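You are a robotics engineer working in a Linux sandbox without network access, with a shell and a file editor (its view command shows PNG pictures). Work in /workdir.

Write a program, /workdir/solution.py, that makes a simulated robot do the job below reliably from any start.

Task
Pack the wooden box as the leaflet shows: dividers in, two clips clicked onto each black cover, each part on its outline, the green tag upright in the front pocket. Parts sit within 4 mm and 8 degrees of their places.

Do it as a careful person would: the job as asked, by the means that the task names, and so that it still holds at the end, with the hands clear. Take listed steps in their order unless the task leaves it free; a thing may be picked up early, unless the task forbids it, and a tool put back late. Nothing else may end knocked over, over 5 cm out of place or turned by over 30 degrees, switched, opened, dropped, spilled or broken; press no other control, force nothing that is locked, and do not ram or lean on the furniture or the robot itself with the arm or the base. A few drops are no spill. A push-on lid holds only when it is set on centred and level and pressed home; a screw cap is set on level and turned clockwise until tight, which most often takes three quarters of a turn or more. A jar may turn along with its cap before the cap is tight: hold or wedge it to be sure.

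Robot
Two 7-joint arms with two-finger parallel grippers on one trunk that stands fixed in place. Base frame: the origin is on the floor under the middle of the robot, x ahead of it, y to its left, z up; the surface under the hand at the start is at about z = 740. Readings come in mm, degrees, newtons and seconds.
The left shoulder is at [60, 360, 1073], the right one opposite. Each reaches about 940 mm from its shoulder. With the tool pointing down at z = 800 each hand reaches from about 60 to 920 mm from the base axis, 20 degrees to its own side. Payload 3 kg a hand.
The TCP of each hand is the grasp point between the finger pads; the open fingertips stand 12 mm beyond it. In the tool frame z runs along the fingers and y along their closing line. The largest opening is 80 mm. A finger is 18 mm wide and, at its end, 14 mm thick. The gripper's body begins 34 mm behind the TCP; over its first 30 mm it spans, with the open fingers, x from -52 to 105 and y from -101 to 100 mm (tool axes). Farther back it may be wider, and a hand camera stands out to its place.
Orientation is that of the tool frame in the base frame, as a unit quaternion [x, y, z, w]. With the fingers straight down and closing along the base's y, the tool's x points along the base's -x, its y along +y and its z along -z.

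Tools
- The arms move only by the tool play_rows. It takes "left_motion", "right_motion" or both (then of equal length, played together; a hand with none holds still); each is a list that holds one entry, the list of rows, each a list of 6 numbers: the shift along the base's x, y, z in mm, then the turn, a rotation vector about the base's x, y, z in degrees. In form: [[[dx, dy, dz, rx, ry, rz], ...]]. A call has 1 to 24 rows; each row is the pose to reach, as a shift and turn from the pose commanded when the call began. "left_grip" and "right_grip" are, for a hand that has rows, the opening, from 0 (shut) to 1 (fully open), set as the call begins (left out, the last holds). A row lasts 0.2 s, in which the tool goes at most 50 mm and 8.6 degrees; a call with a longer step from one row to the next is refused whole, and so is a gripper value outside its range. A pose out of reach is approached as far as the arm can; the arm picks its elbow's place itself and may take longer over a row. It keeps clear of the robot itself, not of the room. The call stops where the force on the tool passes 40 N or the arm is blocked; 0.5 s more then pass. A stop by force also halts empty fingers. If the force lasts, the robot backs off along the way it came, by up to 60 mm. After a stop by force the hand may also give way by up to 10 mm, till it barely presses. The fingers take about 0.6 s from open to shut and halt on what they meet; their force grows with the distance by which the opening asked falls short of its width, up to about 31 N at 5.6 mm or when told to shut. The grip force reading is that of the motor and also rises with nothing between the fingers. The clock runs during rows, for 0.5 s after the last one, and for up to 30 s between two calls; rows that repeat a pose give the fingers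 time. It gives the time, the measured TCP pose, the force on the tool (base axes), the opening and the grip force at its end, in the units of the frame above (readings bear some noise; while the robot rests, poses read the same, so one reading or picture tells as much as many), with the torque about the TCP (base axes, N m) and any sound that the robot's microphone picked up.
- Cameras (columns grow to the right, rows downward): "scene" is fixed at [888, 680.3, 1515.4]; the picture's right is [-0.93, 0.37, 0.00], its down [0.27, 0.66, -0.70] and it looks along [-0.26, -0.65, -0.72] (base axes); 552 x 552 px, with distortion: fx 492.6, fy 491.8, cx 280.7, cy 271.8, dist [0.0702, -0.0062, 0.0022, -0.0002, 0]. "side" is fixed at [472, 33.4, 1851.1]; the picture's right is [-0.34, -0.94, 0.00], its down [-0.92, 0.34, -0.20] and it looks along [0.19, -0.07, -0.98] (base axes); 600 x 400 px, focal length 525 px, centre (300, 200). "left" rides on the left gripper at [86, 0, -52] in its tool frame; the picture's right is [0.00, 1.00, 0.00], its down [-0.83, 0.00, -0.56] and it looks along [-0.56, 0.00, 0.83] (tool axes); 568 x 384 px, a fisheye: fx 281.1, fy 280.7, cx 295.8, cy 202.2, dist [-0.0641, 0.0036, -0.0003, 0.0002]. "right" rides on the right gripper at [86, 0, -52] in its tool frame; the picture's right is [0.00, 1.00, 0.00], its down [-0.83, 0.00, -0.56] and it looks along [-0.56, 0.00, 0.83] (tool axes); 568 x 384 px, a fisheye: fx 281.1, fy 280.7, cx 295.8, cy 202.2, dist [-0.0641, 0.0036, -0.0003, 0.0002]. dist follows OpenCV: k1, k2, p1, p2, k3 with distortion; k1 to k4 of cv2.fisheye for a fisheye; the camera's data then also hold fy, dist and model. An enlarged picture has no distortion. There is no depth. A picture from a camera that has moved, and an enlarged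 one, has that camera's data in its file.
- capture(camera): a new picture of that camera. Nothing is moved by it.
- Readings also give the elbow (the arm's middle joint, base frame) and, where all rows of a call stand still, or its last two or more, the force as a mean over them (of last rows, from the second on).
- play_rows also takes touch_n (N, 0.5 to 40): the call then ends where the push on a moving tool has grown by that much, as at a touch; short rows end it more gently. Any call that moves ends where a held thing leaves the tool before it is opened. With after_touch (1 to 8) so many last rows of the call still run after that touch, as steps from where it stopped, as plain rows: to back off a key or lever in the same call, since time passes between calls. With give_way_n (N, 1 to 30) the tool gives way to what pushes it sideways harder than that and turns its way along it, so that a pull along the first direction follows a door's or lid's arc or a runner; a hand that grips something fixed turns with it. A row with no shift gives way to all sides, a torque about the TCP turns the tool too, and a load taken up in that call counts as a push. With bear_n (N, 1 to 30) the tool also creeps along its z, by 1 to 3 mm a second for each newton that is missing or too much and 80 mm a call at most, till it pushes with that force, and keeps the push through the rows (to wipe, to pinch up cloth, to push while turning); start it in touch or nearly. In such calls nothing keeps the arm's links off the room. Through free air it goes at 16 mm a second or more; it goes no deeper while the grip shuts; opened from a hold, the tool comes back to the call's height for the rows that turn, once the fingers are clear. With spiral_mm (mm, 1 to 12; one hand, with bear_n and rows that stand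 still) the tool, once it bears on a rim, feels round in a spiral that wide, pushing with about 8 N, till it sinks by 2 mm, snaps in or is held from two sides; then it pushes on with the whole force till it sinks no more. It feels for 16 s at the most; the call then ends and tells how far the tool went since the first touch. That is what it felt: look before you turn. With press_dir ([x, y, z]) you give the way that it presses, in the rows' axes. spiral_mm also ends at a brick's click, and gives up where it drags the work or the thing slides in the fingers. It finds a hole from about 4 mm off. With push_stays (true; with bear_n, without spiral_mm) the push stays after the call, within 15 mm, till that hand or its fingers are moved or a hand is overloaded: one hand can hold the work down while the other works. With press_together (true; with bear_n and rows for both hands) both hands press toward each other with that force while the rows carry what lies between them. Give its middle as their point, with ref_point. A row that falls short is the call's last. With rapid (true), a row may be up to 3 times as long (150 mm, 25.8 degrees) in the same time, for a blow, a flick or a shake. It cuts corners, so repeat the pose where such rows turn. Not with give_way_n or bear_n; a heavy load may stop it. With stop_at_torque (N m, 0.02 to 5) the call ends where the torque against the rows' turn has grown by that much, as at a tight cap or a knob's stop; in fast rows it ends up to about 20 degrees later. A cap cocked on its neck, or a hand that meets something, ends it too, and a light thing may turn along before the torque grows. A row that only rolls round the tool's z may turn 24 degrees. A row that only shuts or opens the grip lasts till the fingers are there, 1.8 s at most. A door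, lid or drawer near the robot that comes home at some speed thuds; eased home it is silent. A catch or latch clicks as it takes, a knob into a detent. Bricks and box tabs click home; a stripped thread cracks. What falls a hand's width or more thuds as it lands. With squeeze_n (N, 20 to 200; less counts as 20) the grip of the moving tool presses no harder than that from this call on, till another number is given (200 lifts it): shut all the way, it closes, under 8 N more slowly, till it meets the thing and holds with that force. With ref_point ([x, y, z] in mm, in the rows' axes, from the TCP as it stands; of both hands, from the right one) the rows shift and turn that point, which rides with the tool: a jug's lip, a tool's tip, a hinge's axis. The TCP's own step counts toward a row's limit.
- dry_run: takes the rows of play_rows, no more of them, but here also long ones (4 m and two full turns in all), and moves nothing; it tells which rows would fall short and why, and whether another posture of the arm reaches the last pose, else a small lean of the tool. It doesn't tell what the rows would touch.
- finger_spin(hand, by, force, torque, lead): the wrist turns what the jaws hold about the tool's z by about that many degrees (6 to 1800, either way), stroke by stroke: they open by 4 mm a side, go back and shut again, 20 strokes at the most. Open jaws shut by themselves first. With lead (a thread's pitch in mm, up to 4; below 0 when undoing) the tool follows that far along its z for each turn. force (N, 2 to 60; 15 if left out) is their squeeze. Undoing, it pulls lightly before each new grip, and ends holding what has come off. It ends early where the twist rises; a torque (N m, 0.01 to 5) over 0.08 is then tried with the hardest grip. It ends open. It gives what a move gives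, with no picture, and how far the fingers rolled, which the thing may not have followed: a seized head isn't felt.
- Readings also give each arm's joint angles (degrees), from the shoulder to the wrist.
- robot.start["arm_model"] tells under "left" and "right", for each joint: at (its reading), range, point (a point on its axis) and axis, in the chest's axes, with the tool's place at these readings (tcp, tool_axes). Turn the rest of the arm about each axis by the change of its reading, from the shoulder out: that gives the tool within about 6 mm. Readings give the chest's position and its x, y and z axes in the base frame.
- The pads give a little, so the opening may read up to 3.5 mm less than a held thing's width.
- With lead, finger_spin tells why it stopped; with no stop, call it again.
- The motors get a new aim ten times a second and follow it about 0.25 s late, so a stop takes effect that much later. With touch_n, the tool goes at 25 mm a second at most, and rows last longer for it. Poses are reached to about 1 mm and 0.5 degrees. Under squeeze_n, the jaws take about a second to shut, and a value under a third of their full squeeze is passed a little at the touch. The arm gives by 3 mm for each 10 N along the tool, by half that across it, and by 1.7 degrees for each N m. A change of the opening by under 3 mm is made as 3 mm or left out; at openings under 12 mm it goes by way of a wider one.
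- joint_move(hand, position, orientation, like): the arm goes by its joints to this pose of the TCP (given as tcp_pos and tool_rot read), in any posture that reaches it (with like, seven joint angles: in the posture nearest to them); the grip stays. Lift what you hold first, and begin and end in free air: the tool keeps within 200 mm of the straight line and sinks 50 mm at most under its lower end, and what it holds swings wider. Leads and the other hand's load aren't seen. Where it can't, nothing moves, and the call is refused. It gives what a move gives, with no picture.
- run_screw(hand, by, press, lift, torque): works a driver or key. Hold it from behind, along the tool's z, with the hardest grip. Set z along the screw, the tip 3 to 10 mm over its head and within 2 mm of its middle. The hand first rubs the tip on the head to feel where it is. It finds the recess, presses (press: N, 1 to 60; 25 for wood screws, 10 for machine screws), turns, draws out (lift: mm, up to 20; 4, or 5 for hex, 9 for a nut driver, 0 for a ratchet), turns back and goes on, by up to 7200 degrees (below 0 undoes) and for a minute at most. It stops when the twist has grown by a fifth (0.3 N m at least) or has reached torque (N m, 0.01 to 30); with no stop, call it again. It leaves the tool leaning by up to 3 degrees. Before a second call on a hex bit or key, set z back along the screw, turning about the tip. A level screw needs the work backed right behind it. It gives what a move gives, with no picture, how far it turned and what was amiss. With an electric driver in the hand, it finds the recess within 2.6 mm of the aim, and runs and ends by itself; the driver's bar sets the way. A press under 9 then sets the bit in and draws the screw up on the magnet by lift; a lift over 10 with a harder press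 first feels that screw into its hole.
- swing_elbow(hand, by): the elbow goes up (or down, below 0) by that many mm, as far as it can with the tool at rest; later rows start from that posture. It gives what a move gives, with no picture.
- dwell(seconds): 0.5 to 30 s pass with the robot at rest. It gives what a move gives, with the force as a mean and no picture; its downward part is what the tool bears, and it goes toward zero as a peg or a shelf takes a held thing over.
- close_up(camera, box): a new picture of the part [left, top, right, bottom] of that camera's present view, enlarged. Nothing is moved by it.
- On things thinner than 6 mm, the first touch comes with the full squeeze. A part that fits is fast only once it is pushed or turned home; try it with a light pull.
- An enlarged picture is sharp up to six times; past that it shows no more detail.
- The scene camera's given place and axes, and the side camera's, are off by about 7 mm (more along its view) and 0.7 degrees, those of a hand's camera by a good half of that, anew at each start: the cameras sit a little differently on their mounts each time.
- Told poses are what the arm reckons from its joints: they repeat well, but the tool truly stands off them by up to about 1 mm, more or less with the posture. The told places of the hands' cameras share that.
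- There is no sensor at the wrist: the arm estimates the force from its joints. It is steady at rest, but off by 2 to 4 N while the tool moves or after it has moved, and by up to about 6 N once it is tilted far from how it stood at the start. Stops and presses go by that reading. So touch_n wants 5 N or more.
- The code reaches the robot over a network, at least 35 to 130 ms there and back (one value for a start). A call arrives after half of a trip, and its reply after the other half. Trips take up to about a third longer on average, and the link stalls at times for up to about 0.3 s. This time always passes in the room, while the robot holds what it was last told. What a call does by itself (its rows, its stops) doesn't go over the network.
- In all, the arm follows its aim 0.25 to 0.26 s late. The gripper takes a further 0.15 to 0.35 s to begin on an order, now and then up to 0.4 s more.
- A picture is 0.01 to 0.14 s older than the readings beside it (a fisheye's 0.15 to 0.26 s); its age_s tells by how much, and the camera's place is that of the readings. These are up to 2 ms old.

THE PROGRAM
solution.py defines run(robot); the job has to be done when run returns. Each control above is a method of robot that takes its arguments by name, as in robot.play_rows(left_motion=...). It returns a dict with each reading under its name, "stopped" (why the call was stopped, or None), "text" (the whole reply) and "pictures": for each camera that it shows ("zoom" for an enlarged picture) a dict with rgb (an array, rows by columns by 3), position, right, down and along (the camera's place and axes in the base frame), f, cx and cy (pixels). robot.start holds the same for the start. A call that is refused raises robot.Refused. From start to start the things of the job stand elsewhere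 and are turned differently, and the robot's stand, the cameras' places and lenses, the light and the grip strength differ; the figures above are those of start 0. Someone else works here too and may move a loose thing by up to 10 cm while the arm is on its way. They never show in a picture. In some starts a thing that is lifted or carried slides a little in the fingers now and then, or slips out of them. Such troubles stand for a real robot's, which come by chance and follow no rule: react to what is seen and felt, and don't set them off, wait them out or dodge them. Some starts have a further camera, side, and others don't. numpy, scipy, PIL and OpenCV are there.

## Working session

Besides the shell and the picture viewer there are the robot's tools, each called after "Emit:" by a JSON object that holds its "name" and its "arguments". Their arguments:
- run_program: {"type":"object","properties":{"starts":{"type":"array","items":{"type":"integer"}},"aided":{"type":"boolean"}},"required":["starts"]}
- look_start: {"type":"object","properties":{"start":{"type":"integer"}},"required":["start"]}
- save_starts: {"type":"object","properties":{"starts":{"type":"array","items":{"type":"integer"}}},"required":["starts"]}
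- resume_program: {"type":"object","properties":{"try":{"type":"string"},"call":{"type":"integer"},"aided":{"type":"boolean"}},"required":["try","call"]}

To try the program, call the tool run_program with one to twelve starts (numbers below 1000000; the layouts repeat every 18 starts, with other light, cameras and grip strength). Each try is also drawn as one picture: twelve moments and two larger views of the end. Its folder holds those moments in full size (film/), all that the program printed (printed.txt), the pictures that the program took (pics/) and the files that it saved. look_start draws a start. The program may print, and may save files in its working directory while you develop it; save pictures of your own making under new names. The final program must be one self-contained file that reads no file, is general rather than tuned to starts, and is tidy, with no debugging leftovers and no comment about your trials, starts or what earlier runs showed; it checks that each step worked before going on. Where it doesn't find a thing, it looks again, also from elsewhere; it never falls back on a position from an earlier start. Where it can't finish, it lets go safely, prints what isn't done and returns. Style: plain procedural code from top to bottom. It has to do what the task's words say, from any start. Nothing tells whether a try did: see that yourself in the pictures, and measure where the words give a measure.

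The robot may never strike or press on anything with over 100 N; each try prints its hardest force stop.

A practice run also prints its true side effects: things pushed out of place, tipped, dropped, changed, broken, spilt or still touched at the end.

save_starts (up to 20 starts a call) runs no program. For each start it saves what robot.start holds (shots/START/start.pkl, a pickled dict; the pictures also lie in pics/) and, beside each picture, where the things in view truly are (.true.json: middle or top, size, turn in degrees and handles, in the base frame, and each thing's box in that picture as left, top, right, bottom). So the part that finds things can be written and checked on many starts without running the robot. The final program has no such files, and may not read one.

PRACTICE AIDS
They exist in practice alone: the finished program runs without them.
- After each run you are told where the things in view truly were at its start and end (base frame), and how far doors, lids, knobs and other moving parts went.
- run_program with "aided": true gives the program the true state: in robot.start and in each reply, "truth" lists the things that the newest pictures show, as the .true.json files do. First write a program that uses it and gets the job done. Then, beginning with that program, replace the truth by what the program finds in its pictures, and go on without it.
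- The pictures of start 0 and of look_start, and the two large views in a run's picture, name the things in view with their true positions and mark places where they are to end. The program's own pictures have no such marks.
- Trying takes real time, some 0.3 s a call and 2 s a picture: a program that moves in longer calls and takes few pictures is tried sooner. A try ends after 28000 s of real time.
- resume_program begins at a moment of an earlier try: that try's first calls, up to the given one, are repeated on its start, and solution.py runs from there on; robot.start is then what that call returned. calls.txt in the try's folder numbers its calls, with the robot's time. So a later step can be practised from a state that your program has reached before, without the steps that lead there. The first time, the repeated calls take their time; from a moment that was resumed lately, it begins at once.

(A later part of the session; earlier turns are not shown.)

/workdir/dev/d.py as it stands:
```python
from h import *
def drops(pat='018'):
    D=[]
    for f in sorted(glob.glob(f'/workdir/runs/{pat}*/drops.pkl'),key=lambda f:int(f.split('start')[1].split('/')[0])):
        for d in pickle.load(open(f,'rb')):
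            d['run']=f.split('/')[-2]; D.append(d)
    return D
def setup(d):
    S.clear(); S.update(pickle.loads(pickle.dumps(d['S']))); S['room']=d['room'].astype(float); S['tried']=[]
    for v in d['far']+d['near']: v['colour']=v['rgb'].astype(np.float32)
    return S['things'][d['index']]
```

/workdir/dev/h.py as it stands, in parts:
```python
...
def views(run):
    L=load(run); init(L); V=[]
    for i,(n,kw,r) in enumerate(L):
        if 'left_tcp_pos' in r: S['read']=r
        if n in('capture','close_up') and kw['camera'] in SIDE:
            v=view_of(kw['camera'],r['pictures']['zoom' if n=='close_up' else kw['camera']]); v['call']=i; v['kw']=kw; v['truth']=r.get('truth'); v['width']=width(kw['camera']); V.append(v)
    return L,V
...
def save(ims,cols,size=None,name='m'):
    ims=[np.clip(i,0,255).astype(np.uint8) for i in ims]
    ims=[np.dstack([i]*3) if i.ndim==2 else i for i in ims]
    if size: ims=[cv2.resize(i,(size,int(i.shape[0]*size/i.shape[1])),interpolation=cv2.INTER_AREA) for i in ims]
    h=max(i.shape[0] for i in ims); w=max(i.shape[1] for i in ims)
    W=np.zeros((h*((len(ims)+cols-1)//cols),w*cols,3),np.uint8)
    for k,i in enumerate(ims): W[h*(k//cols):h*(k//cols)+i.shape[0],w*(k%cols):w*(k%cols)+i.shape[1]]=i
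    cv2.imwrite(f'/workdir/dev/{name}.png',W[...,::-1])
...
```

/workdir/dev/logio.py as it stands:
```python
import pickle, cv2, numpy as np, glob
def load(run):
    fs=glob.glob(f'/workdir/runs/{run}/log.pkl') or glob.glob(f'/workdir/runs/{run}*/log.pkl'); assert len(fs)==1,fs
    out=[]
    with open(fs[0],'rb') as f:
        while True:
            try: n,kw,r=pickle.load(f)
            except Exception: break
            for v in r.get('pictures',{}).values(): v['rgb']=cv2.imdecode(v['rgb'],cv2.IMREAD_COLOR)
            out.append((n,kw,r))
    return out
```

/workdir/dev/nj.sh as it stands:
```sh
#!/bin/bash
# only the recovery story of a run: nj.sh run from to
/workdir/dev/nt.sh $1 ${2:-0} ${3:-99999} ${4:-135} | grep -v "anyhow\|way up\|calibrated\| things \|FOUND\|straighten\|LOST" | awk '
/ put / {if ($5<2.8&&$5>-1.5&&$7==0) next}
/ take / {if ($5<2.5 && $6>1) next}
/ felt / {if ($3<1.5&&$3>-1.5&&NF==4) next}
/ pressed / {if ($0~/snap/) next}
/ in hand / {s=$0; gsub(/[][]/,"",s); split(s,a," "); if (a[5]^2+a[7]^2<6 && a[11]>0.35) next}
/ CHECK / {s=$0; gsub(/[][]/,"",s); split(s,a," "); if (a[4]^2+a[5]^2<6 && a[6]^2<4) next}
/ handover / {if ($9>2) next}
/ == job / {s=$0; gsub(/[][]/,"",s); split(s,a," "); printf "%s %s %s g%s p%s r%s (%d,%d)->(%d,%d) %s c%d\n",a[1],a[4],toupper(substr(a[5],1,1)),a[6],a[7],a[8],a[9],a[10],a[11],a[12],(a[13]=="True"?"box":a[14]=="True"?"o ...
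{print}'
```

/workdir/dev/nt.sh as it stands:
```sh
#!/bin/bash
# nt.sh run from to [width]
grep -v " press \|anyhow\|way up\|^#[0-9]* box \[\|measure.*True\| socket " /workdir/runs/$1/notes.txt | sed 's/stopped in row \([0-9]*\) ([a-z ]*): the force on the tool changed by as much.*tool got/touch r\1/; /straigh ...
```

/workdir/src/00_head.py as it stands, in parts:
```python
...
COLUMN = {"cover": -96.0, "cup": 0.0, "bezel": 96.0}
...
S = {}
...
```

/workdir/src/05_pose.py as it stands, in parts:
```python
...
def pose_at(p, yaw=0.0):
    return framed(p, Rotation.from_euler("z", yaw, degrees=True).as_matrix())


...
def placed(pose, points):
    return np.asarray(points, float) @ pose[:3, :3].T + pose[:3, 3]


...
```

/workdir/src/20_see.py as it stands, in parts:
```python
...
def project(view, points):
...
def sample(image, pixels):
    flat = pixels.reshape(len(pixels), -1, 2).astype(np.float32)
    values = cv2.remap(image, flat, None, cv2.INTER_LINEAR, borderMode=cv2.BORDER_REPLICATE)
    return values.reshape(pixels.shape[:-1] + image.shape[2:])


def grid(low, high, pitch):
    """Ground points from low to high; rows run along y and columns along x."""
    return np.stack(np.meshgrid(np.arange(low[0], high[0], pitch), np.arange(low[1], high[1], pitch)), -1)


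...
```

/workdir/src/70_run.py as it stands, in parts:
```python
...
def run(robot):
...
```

View /workdir/dev/m.png

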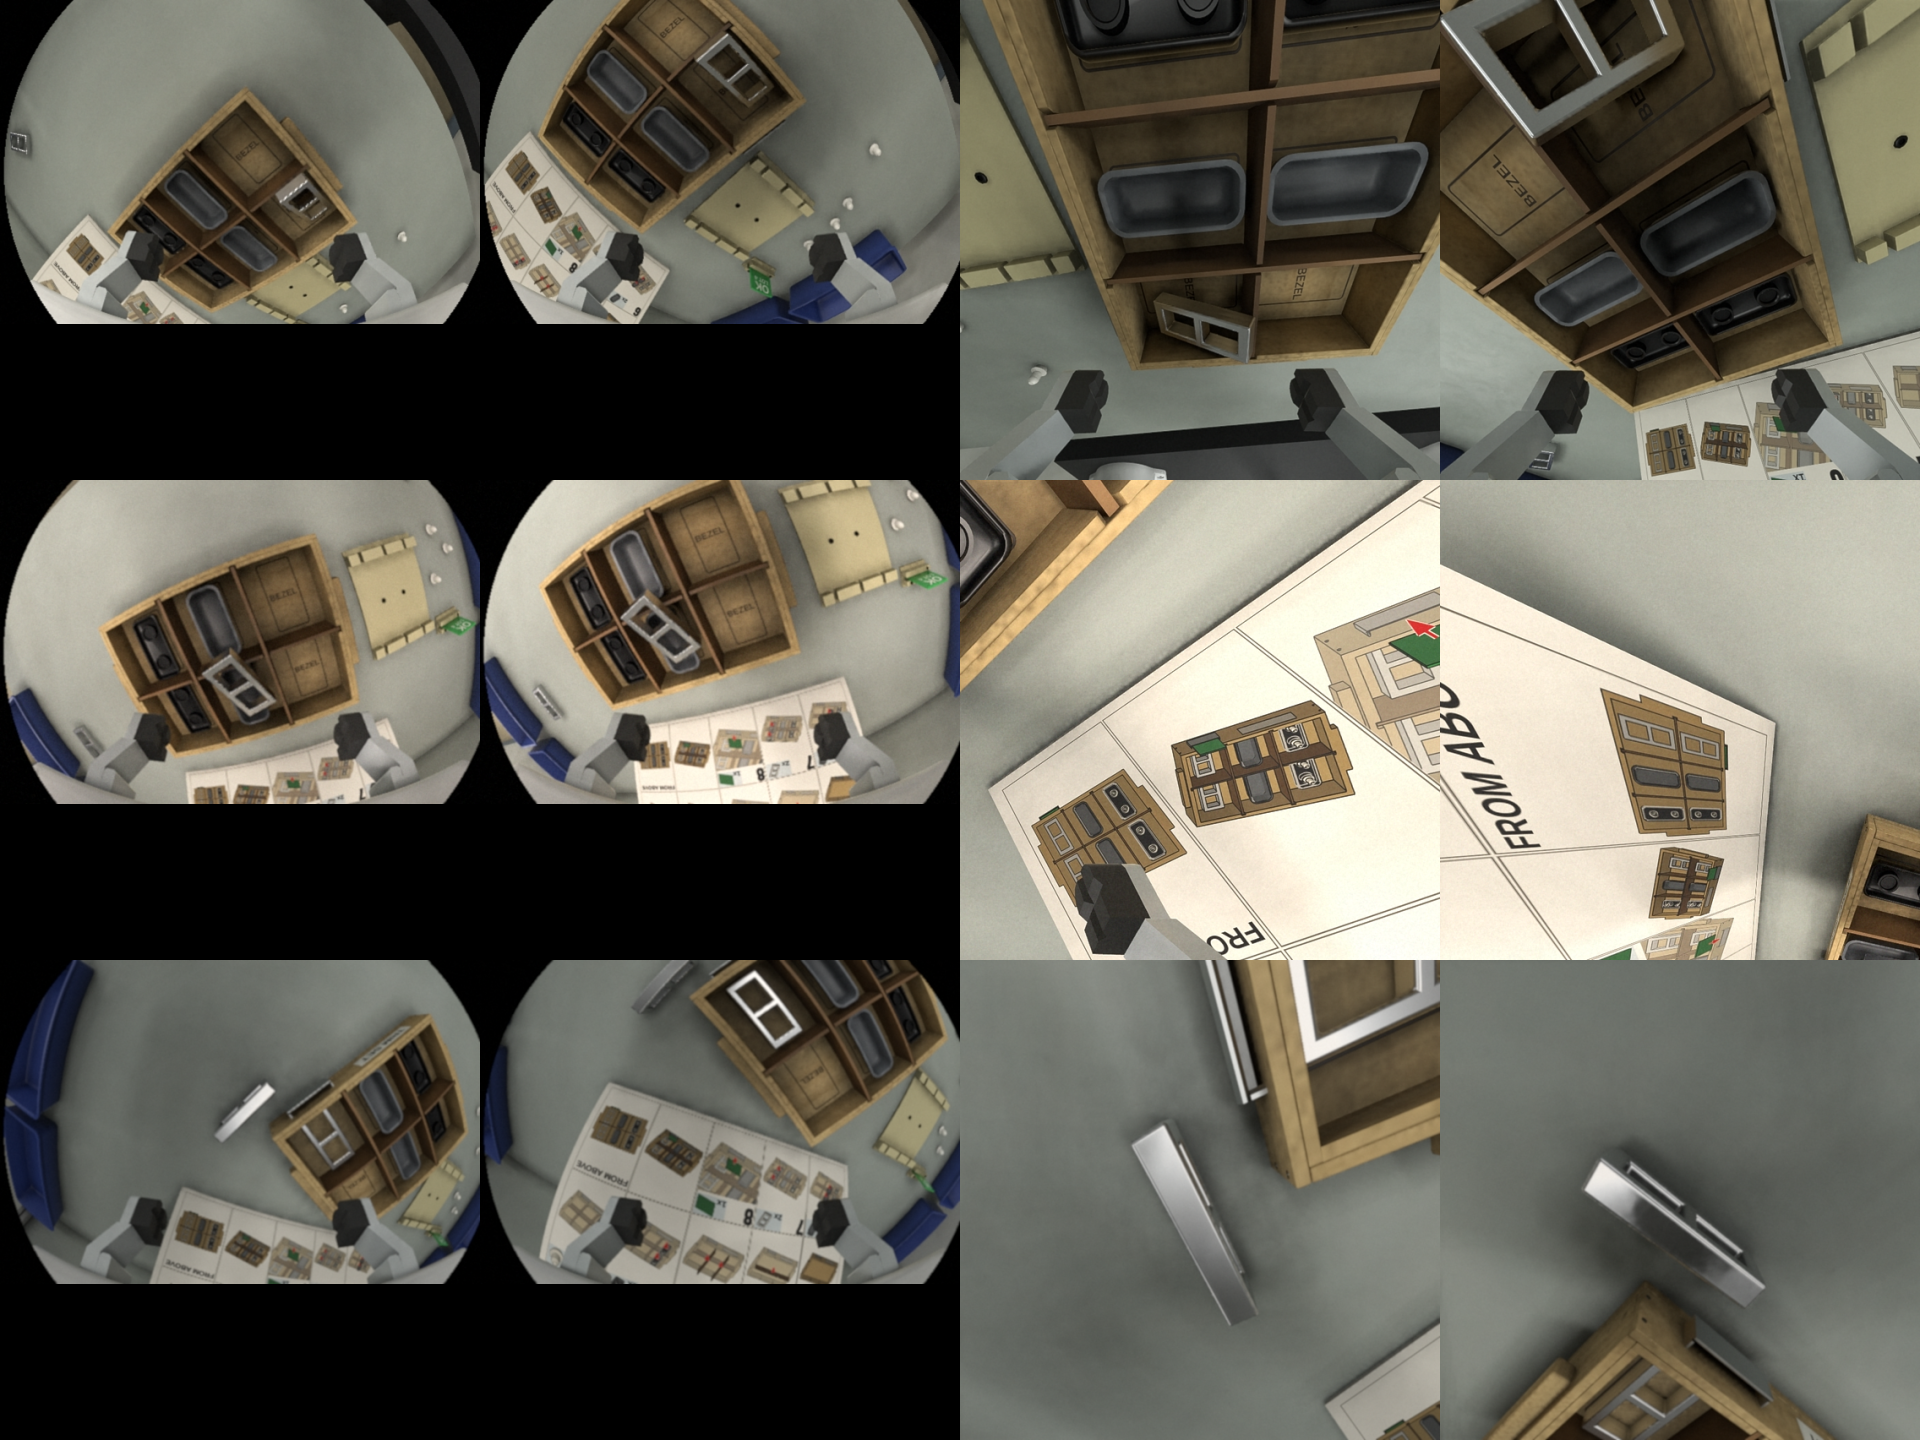

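```bash
cd /workdir/dev && cat x2.py x1.py; python - <<'EOF'
from d import *
D=drops()
print(len(D))
for i,d in enumerate(D):
    if d['kind'] in COLUMN: print(i,d['kind'],d['t']['tilt'],d['t']['centre'][2],end='; ')
print(D[0]['t'])
EOF
for s in 4 5; do echo "=== $s"; ./nj.sh 028_start$s 100 | cut -c1-150 | grep "INJECT\|truth"; done
```

```text
NAMES={'long divider':'long','short divider':'short','green lot tag':'tag','black trim cover':'cover','grey pull cup':'cup','silver switch bezel':'bezel','white cover clip':'clip'}
def _run(robot):
    begin(robot); survey()
    rng=np.random.default_rng(int(S['box'][0,3]*1000)); drops=[]
    mode=int(rng.integers(0,1000))%2
    good=[0,1,2,3] if mode else [[],[0],[0,1]][rng.integers(3)]
    for step in range(len(STEPS)):
        kind=STEPS[step][0]
        if step in good:
            for _ in range(3):
                if step in steps_left(): pack(step)
            continue
        if not mode and kind not in PLATES and step%2==0: continue
        goal=S['box']@seat_of(step)
        loose=[t for t in S['things'] if t['kind']==kind and t['step'] is None and not t.get('gone')]
        job=plan(loose,goal)
        if not job: continue
        hand,thing=job['hand'],job['thing']
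        try:
            if not take(job): continue
            end=in_reach(hand,raised(tool_for(job['end']),RIM+15-seat_of(step)[2,3] if job['direct'] else 35))
            start=S['aim'][hand]; level=max(start[2,3],end[2,3]); ends=[raised(e,level-e[2,3]) for e in(start,end)]
            lift=clear_height(hand,between(hand,*ends,12)+ends); ends=[in_reach(hand,raised(e,lift)) for e in ends]
            move(hand,ends[0],step=20)
            rows=between(hand,*ends,35); rows+=[rows[-1]]*3
            k=int(rng.integers(0,len(rows)-3)) if rng.random()<0.7 else len(rows)-4
            if k: play(hand,rows[:k])
            play(hand,rows[k:k+5],**{hand+'_grip':(job['way']['span']+(8 if job['way']['hold']==0 else -8))/80})
        except Lost: pass
        if S['load']: unload()
        thing['gone']=True; p=thing['pose'][:3,3].copy()
        move(hand,in_reach(hand,raised(S['aim'][hand],70)),step=10); set_grip(hand,80)
        known=[(t['kind'],t['pose']) for t in S['things'] if t is not thing]
        far=look_round(hand,p)
        T=[t for t in S['robot'].capture(camera=hand)['truth']+robot.capture(camera='scene')['truth'] if NAMES.get(t['name'])==kind]
        T=[t for t in T if all(np.linalg.norm(placed(q,[0,0,SIZE[k][2]/2])[:2]-t['centre'][:2])>6 for k,q in known if k==kind)]
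        if not T: note('DROP',kind,'not seen'); continue
        t=min(T,key=lambda t:np.linalg.norm(p[:2]-t['centre'][:2])); c=np.array(t['centre']); near=[]
        for turn in(-110,0,110):
            yaw=easy_yaw(hand,c)+turn
            travel(hand,in_reach(hand,tool_at(placed(pose_at([c[0],c[1],TABLE],yaw),[35,0,120+SIZE[kind].max()/3]),yaw)))
            near.append(look(hand,c,1.3*SIZE[kind].max()+50))
        note('DROP',kind,c-p,c,'tilt',t['tilt'],t['foot_top_z'],'box',within(S['box'],c))
        strip=lambda v:{k:x for k,x in v.items() if k!='colour'}
        drops.append(dict(kind=kind,t=t,p=p,far=[strip(v) for v in far],near=[strip(v) for v in near],hand=hand,
            S=_pickle.loads(_pickle.dumps({k:S[k] for k in('box','mount','things','grey','load','rack','stand','shoulder')})),index=[i for i,x in enumerate(S['things']) if x is thing][0],room=S['room'].astype(np.float16)))
        thing['pose']=pose_at(c-[0,0,SIZE[kind][2]/2],t['yaw'])
        _pickle.dump(drops,open('drops.pkl','wb'))

def _run(robot):
    begin(robot)
    def show(tag):
        r=S['read']
        print(tag,*[f"{h[0]} miss {np.round(change_of(tool_pose(h),W[h]),0)} j {np.round(r[h+'_joint angles'])} F {np.round(r[h+'_contact_force'])}" for h in SIDE],r['stopped'],'reach' in r['text'],sep='\n   ')
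    M=np.array([520,0,930.])
    cases=[('clip',dict(left=(M+[0,6,0],-90,55,0),right=(M+[0,-6,0],90,55,0))),
           ('tag',dict(left=(M+[0,18,-18],-90,45,0),right=(M+[0,-18,18],90,45,0))),
           ('div',dict(left=(M+[-40,10,-10],0,0,-45),right=(M+[40,-10,10],180,0,-45))),
           ('flip',dict(left=(M+[-25,6,0],0,0,-90),right=(M+[25,-6,0],0,0,90))),
           ('flip2',dict(left=(M+[0,6,25],-90,90,0),right=(M+[0,-6,-25],90,90,0)))]
    for name,c in cases:
        W={h:tool_at(*c[h]) for h in SIDE}
        for h in SIDE:
            set_grip(h,25 if name=='clip' else 50)
            up=tool_at(M+[0,SIDE[h]*230,0],c[h][1])
            move(h,up); move(h,W[h]@pose_at([0,0,-70]))
        move('left',W['left'],step=15,rest=1); move('right',W['right'],step=8,rest=1); show(name)
        cv2.imwrite(name+'.png',robot.close_up(camera='scene',box=[200,0,500,300])['pictures']['zoom']['rgb'][...,::-1])
        for h in SIDE: move(h,W[h]@pose_at([0,0,-70]),step=15)
        for h in SIDE: move(h,tool_at(M+[0,SIDE[h]*230,0],c[h][1]))
    for h in SIDE: W[h]=rest_pose(h); move(h,W[h])
    show('end')
82
0 cover 0 747.0; 5 cup 0 755.0; 6 cup 0 765.0; 7 bezel 0 748.0; 8 bezel 0 748.0; 10 cover 28 781.0; 15 cup 0 765.0; 16 bezel 0 758.0; 17 bezel 0 748.0; 19 cover 0 747.0; 24 cup 0 765.0; 25 cup 0 755.0; 26 bezel 0 758.0; 27 bezel 0 758.0; 33 cup 0 755.0; 34 cup 84 759.0; 35 bezel 0 758.0; 36 bezel 0 748.0; 38 cover 0 747.0; 43 cup 0 765.0; 44 cup 0 755.0; 45 bezel 0 758.0; 46 bezel 0 748.0; 53 cup 84 769.0; 54 bezel 0 758.0; 57 cover 0 757.0; 60 cup 0 765.0; 63 cover 0 757.0; 66 cup 34 787.0; 67 bezel 0 748.0; 69 cover 0 805.0; 74 cup 11 821.0; 75 cup 0 755.0; 77 cover 1 805.0; 80 bezel 0 758.0; {'name': 'black trim cover', 'centre': [516.0, -140.0, 747.0], 'size': [42.0, 96.0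, 15.0], 'yaw': -7.0, 'tilt': 0, 'foot_top_z': [740.0, 755.0]}
=== 4
#135 INJECT cover 11 16
#153   truth True cover [523.0 -43.0 747.0] err [0.1 -0.7 0.5] tilt 0 0.00 box [-76.7 -172.1 -2.5]
#188 INJECT cover 10 16
#210   truth True cover [625.0 56.0 757.0] err [0.0 -0.3 0.5] tilt 0 0.00 box [-0.1 -52.5 7.5]
#275 INJECT cup 13 17
#294   truth True cup [601.0 97.0 811.0] err [-0.4 -0.1 -0.1] tilt 0 0.00 box [-33.0 -18.4 60.9]
#331 INJECT bezel 18 27
#350   truth True bezel [674.0 -105.0 748.0] err [1.0 -0.2 0.5] tilt 180 0.00 box [84.9 -197.6 -1.5]
#409 INJECT bezel 18 26
#428   truth True bezel [722.0 47.0 806.0] err [0.2 0.5 -0.7] tilt 1 0.00 box [96.8 -38.7 55.3]
=== 5
#135 INJECT cover 8 17
#155   truth True cover [582.0 -38.0 805.0] err [-0.1 -0.3 0.3] tilt 0 0.00 box [134.8 -77.7 55.3]
#217 INJECT cover 5 18
#236   truth True cover [641.0 -141.0 747.0] err [0.7 0.4 0.5] tilt 0 0.00 box [230.0 -6.9 -2.5]
#303 INJECT cup 8 15
#343   truth True cup [747.0 -138.0 755.0] err [-0.3 0.0 0.0] tilt 180 180.00 box [215.9 97.2 5.0]
#415   truth True cup [699.0 -183.0 755.0] err [-0.2 0.3 0.0] tilt 0 0.00 box [265.4 54.0 5.0]
#453 INJECT bezel 9 13
#471   truth True bezel [536.0 -118.0 748.0] err [-0.3 -0.5 0.5] tilt 180 0.00 box [219.2 -115.0 -1.5]
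```

```bash
cd /workdir/dev && cat > t26.py <<'EOF'
from h import *
ims=[]
for run,a,b in(('028_start4',342,350),('028_start5',463,471),('028_start1',590,597),('028_start4',420,428)):
    L,V=views(run)
    W=[v for v in V if a<=v['call']<=b and 'box' in v['kw']]
    print(run,[(v['call'],v['rgb'].shape) for v in W])
    ims+=[v['rgb'] for v in W[:4]]
save(ims,4,480)
EOF
python t26.py
```

```text
028_start4 [(344, (568, 568, 3)), (346, (568, 568, 3)), (348, (568, 568, 3)), (350, (568, 568, 3))]
028_start5 [(465, (568, 568, 3)), (467, (568, 568, 3)), (469, (568, 568, 3)), (471, (568, 568, 3))]
028_start1 [(591, (568, 568, 3)), (593, (568, 568, 3)), (595, (568, 568, 3)), (597, (568, 568, 3))]
028_start4 [(422, (568, 568, 3)), (424, (568, 568, 3)), (426, (568, 568, 3)), (428, (568, 568, 3))]
```

View /workdir/dev/m.png

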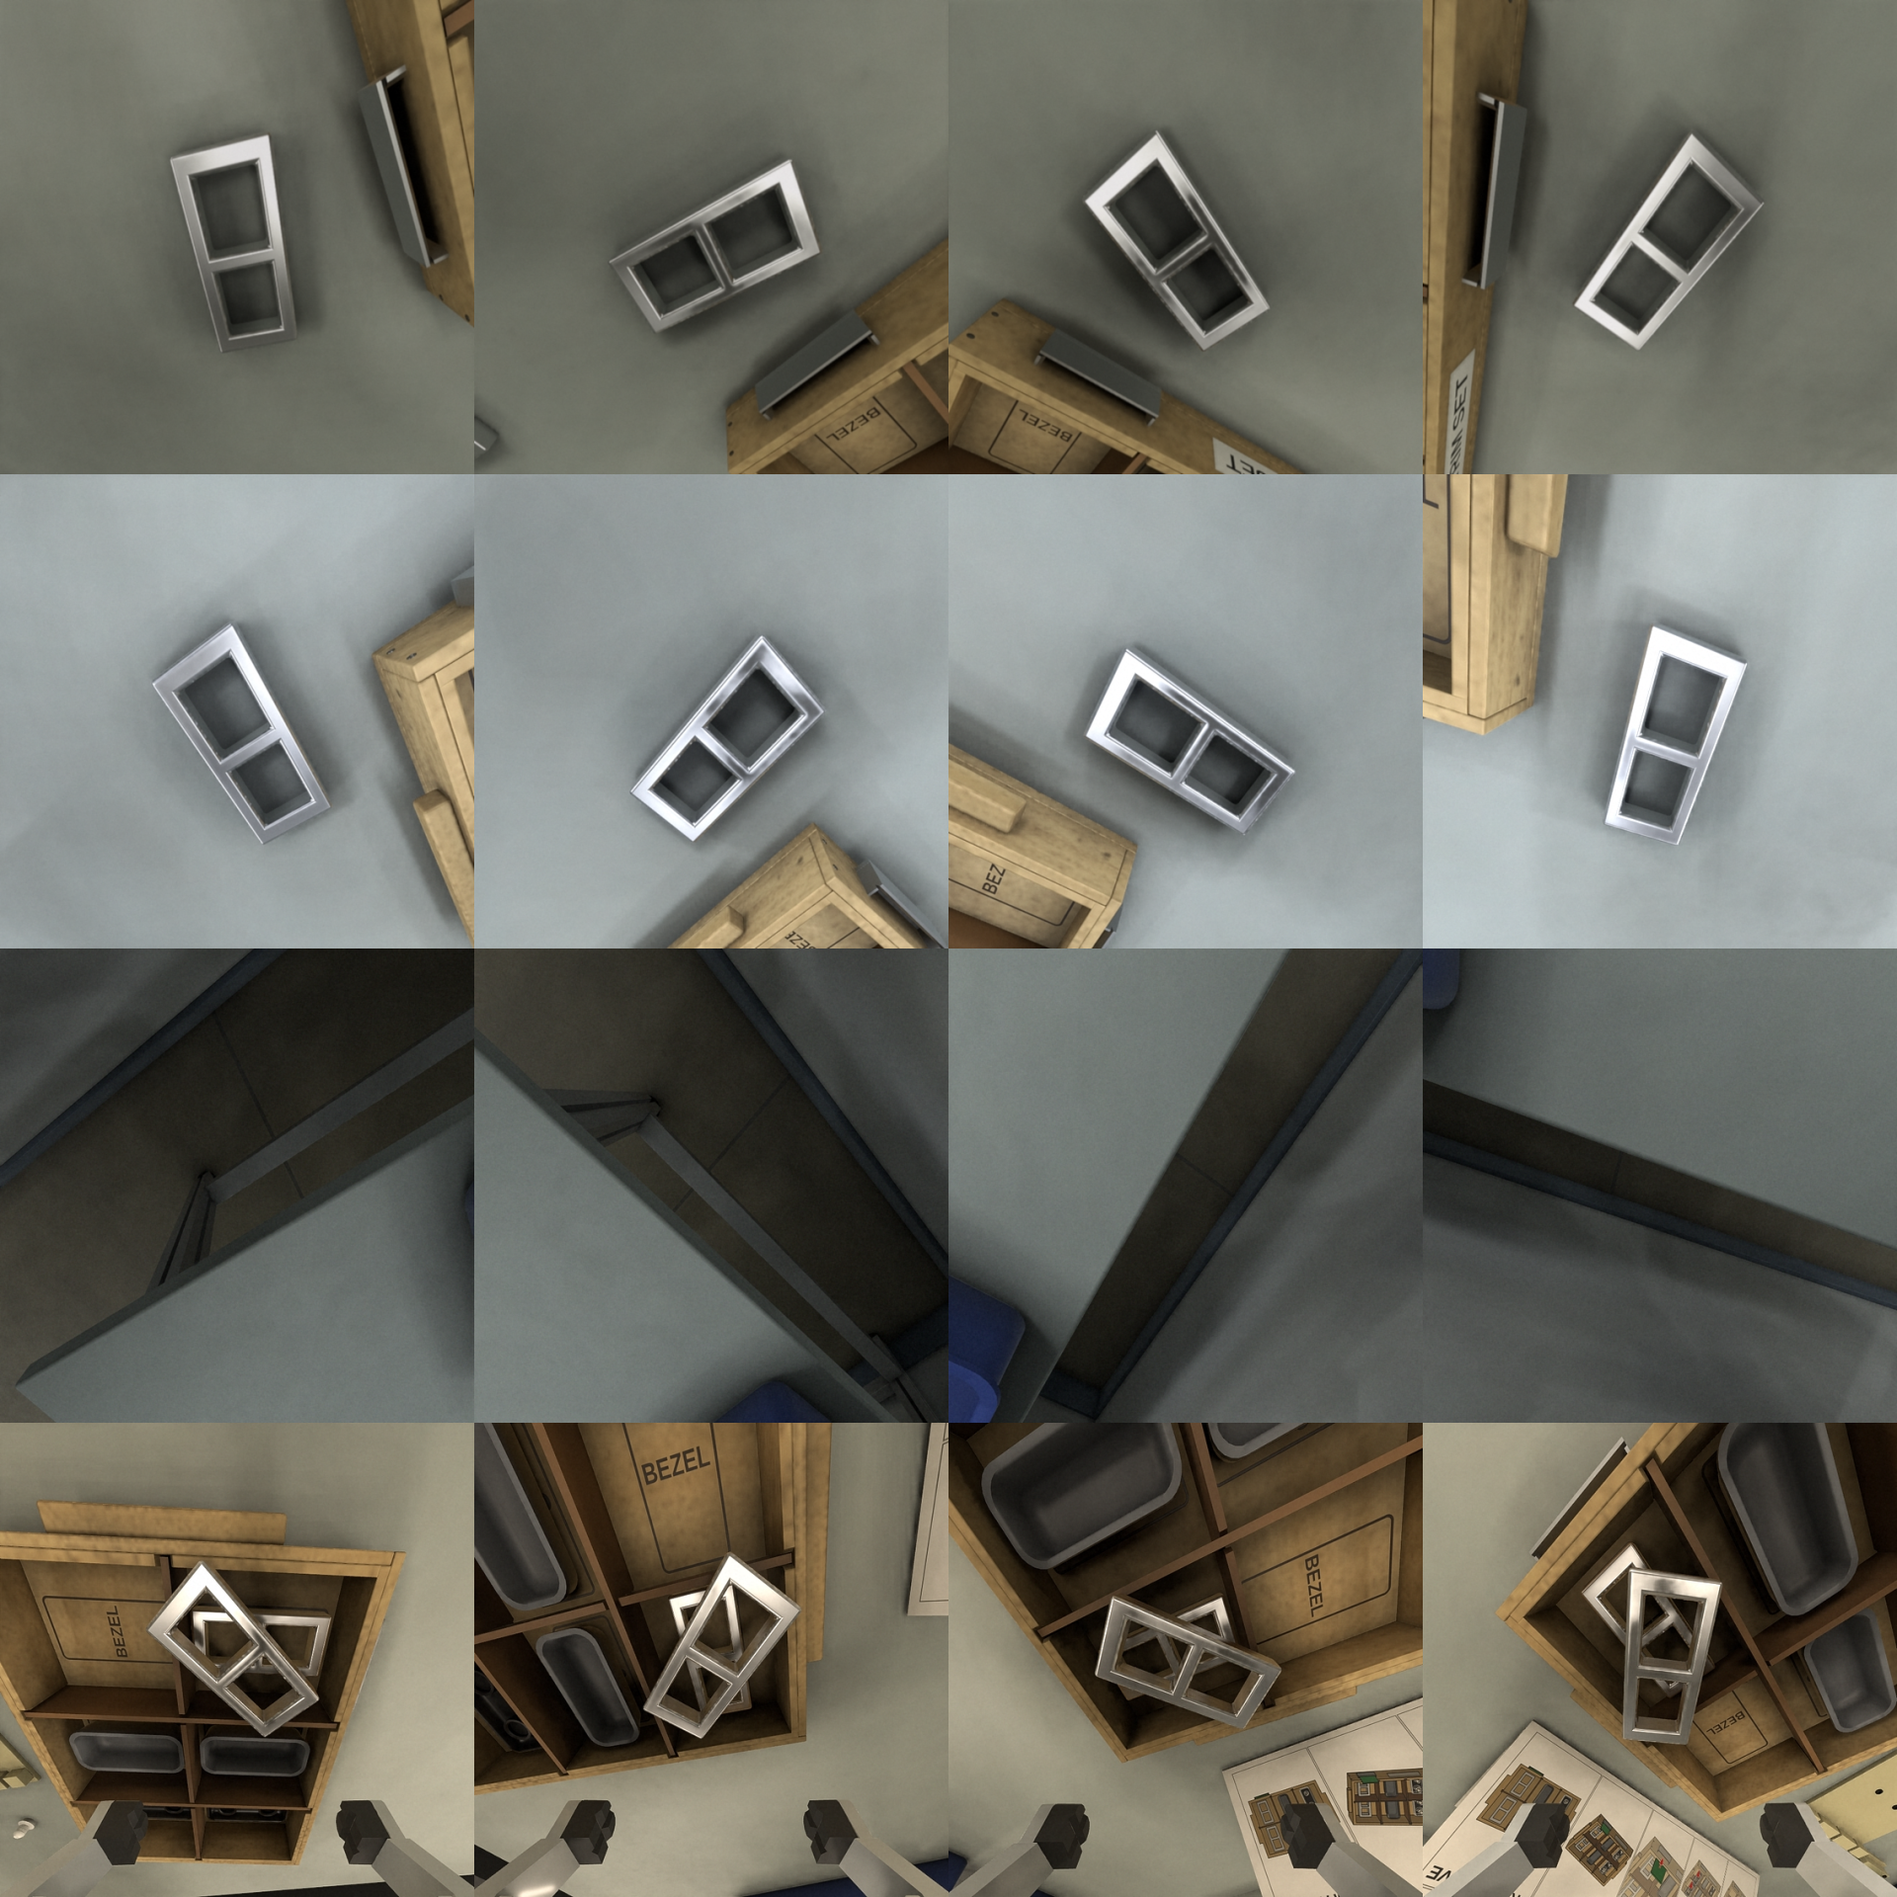

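```bash
cd /workdir/dev && cat > t26.py <<'EOF'
from h import *
import pickle
ims=[]
def rectify(run,call,state):
    L,V=views(run); d=pickle.load(open(f'/workdir/runs/{run}/state{state:04d}.pkl','rb')); S['mount']=d['mount']
    out=[]
    for c in call:
        v=[v for v in V if v['call']==c][0]
        T=[t for t in v['truth'] if 'bezel' in t['name']]
        t=min(T,key=lambda t:np.linalg.norm(project(v,np.array(t['centre']))-284))
        P=pose_at([*t['centre'][:2],t['foot_top_z'][1]],t['yaw']); g=grid((-30,-56),(30,56),0.125)
        im=sample(v['colour'],project(v,placed(P,np.dstack([g,0*g[...,0]])))); im=np.ascontiguousarray(255*(im/255)**0.8)
        cv2.putText(im,'%s tilt %d z%s'%(run[4:],t['tilt'],t['foot_top_z']),(5,20),0,0.6,(255,0,0),2); out.append(im)
    return out
ims+=rectify('028_start4',[344,346],350)+rectify('028_start5',[465,467],471)+rectify('028_start0',[607,609],613)+rectify('028_start2',[502,504],528)
save(ims,4)
EOF
python t26.py
```

```text
Traceback (most recent call last):
  File "/workdir/dev/t26.py", line 15, in <module>
    ims+=rectify('028_start4',[344,346],350)+rectify('028_start5',[465,467],471)+rectify('028_start0',[607,609],613)+rectify('028_start2',[502,504],528)
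                                                                                                                     ~~~~~~~^^^^^^^^^^^^^^^^^^^^^^^^^^^^
  File "/workdir/dev/t26.py", line 8, in rectify
    v=[v for v in V if v['call']==c][0]
      ~~~~~~~~~~~~~~~~~~~~~~~~~~~~~~^^^
IndexError: list index out of range
```

View /workdir/dev/m.png

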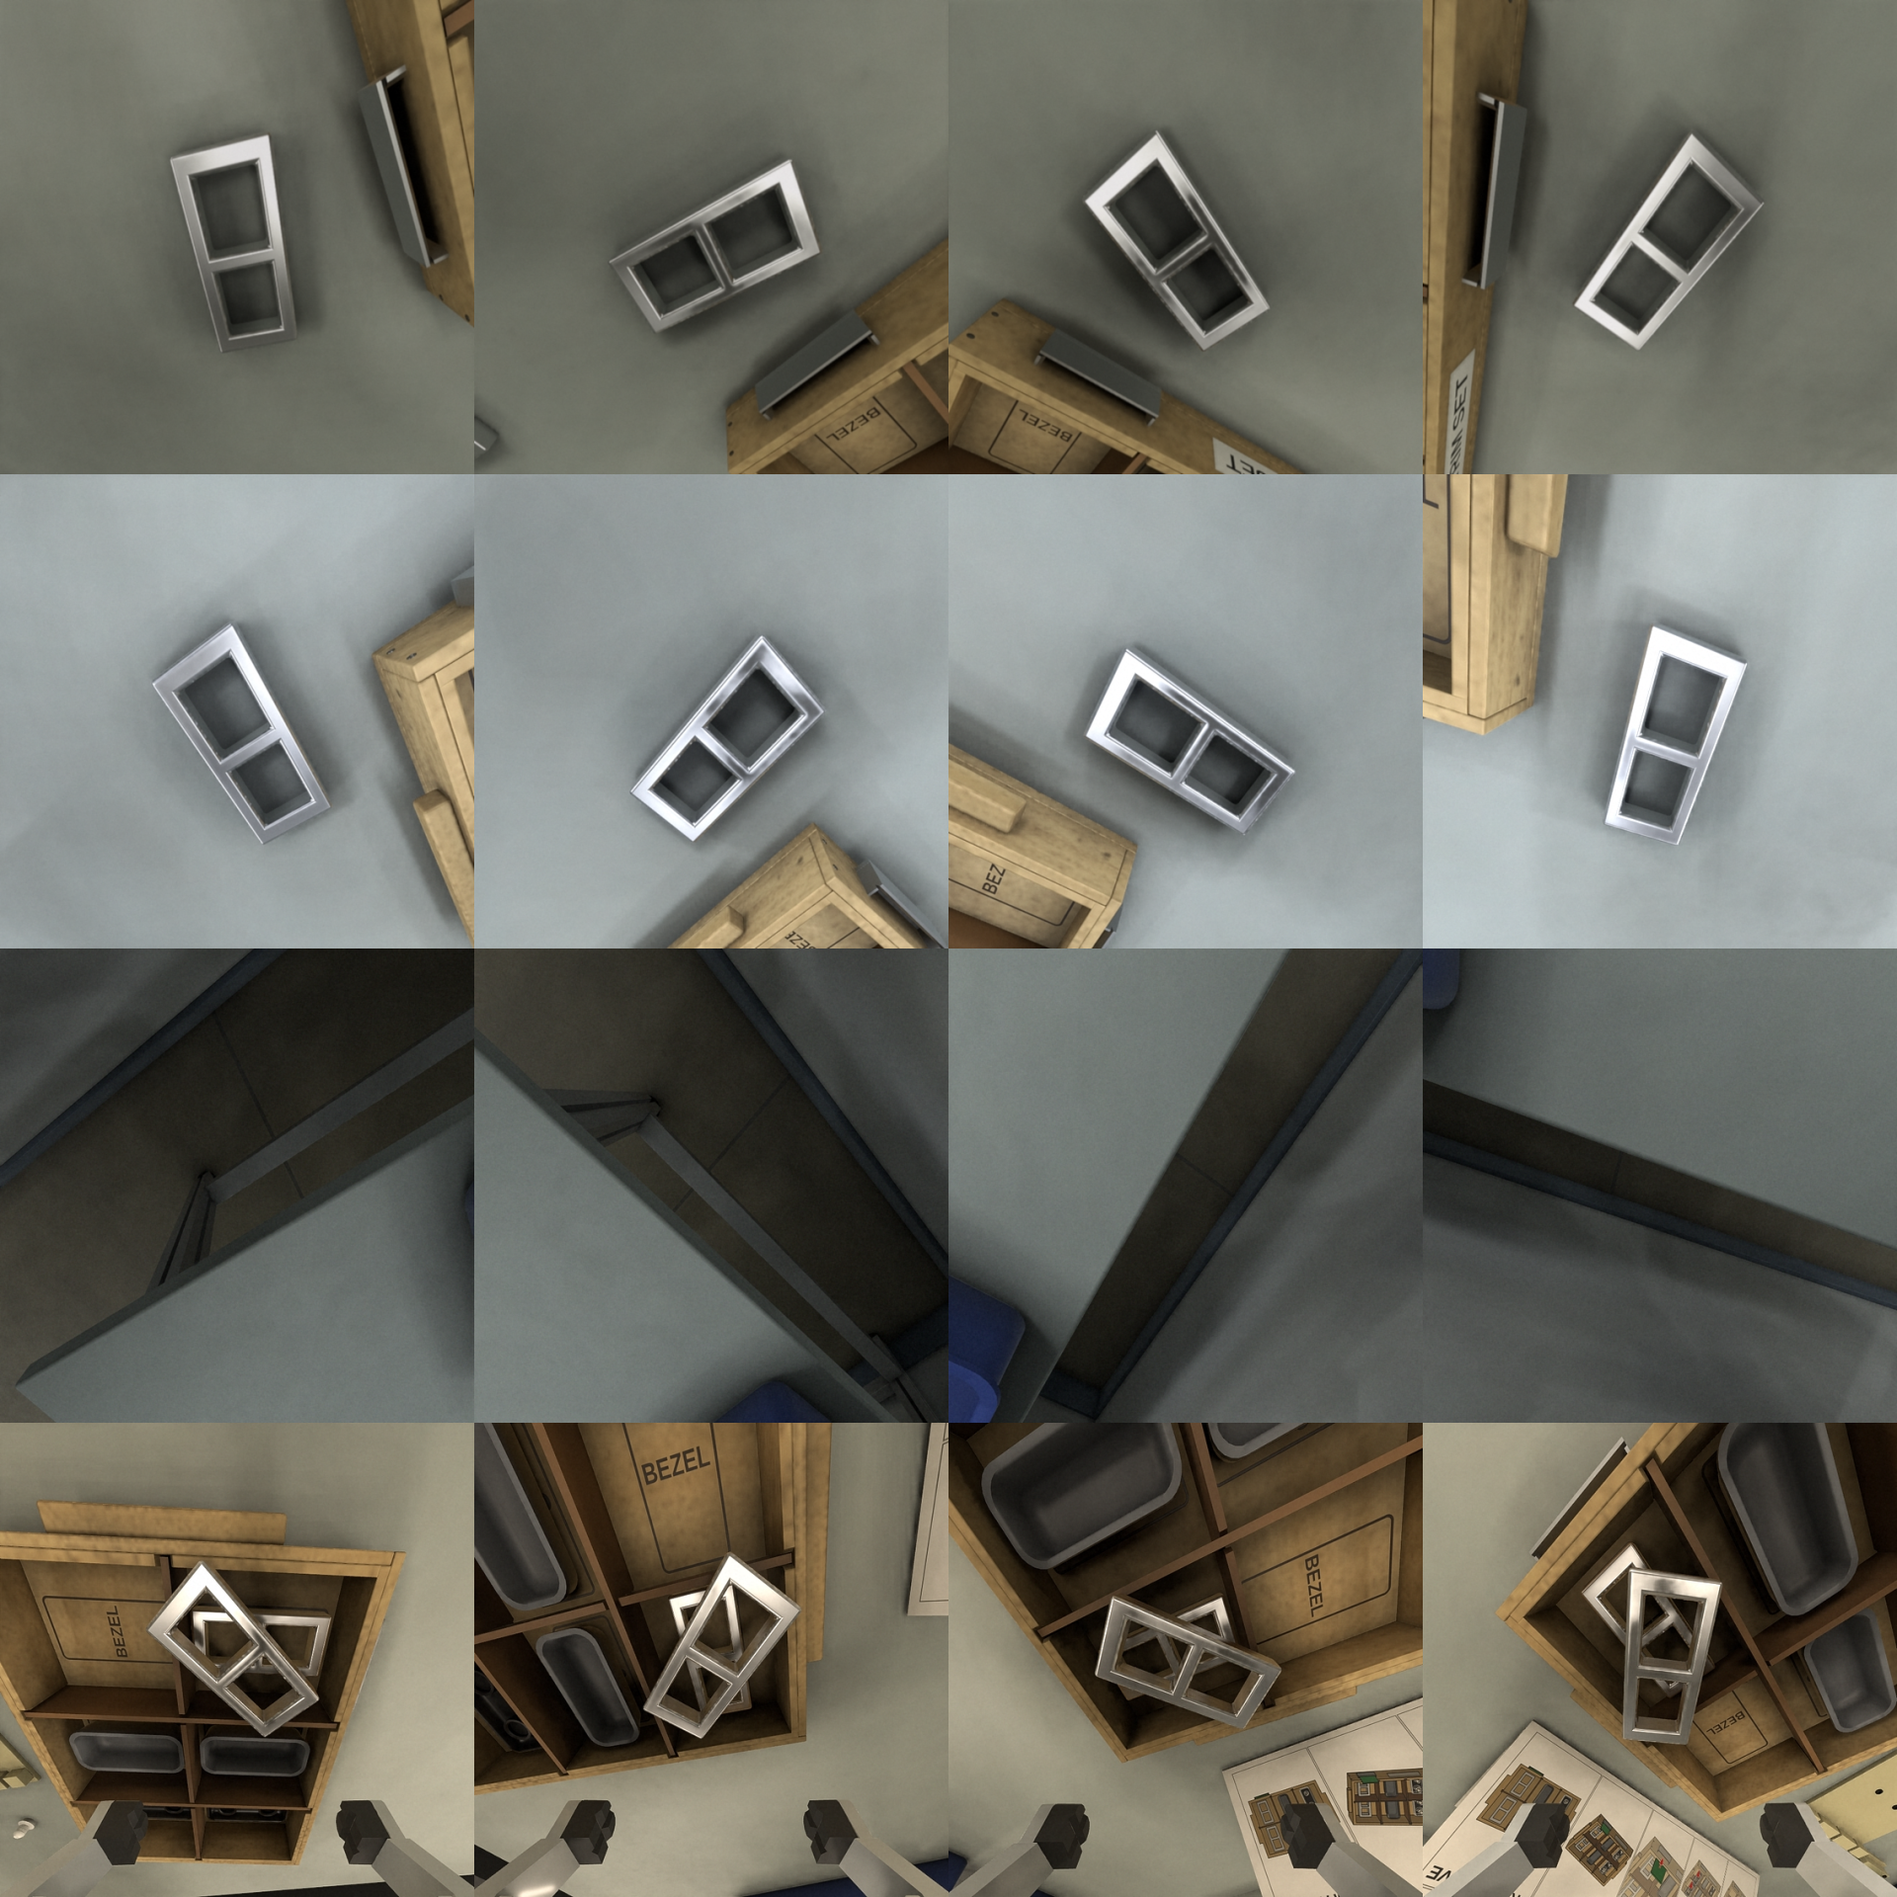

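```bash
cd /workdir/dev && python - <<'EOF'
import re
s=open('t26.py').read()
s=s.replace("""    for c in call:
        v=[v for v in V if v['call']==c][0]
""","""    for v in [v for v in V if call[0]<=v['call']<=call[1] and 'box' in v['kw']][:2]:
""").replace("[607,609]","[582,613]").replace("[502,504]","[495,528]")
open('t26.py','w').write(s)
EOF
python t26.py && echo ok
```

```text
ok
```

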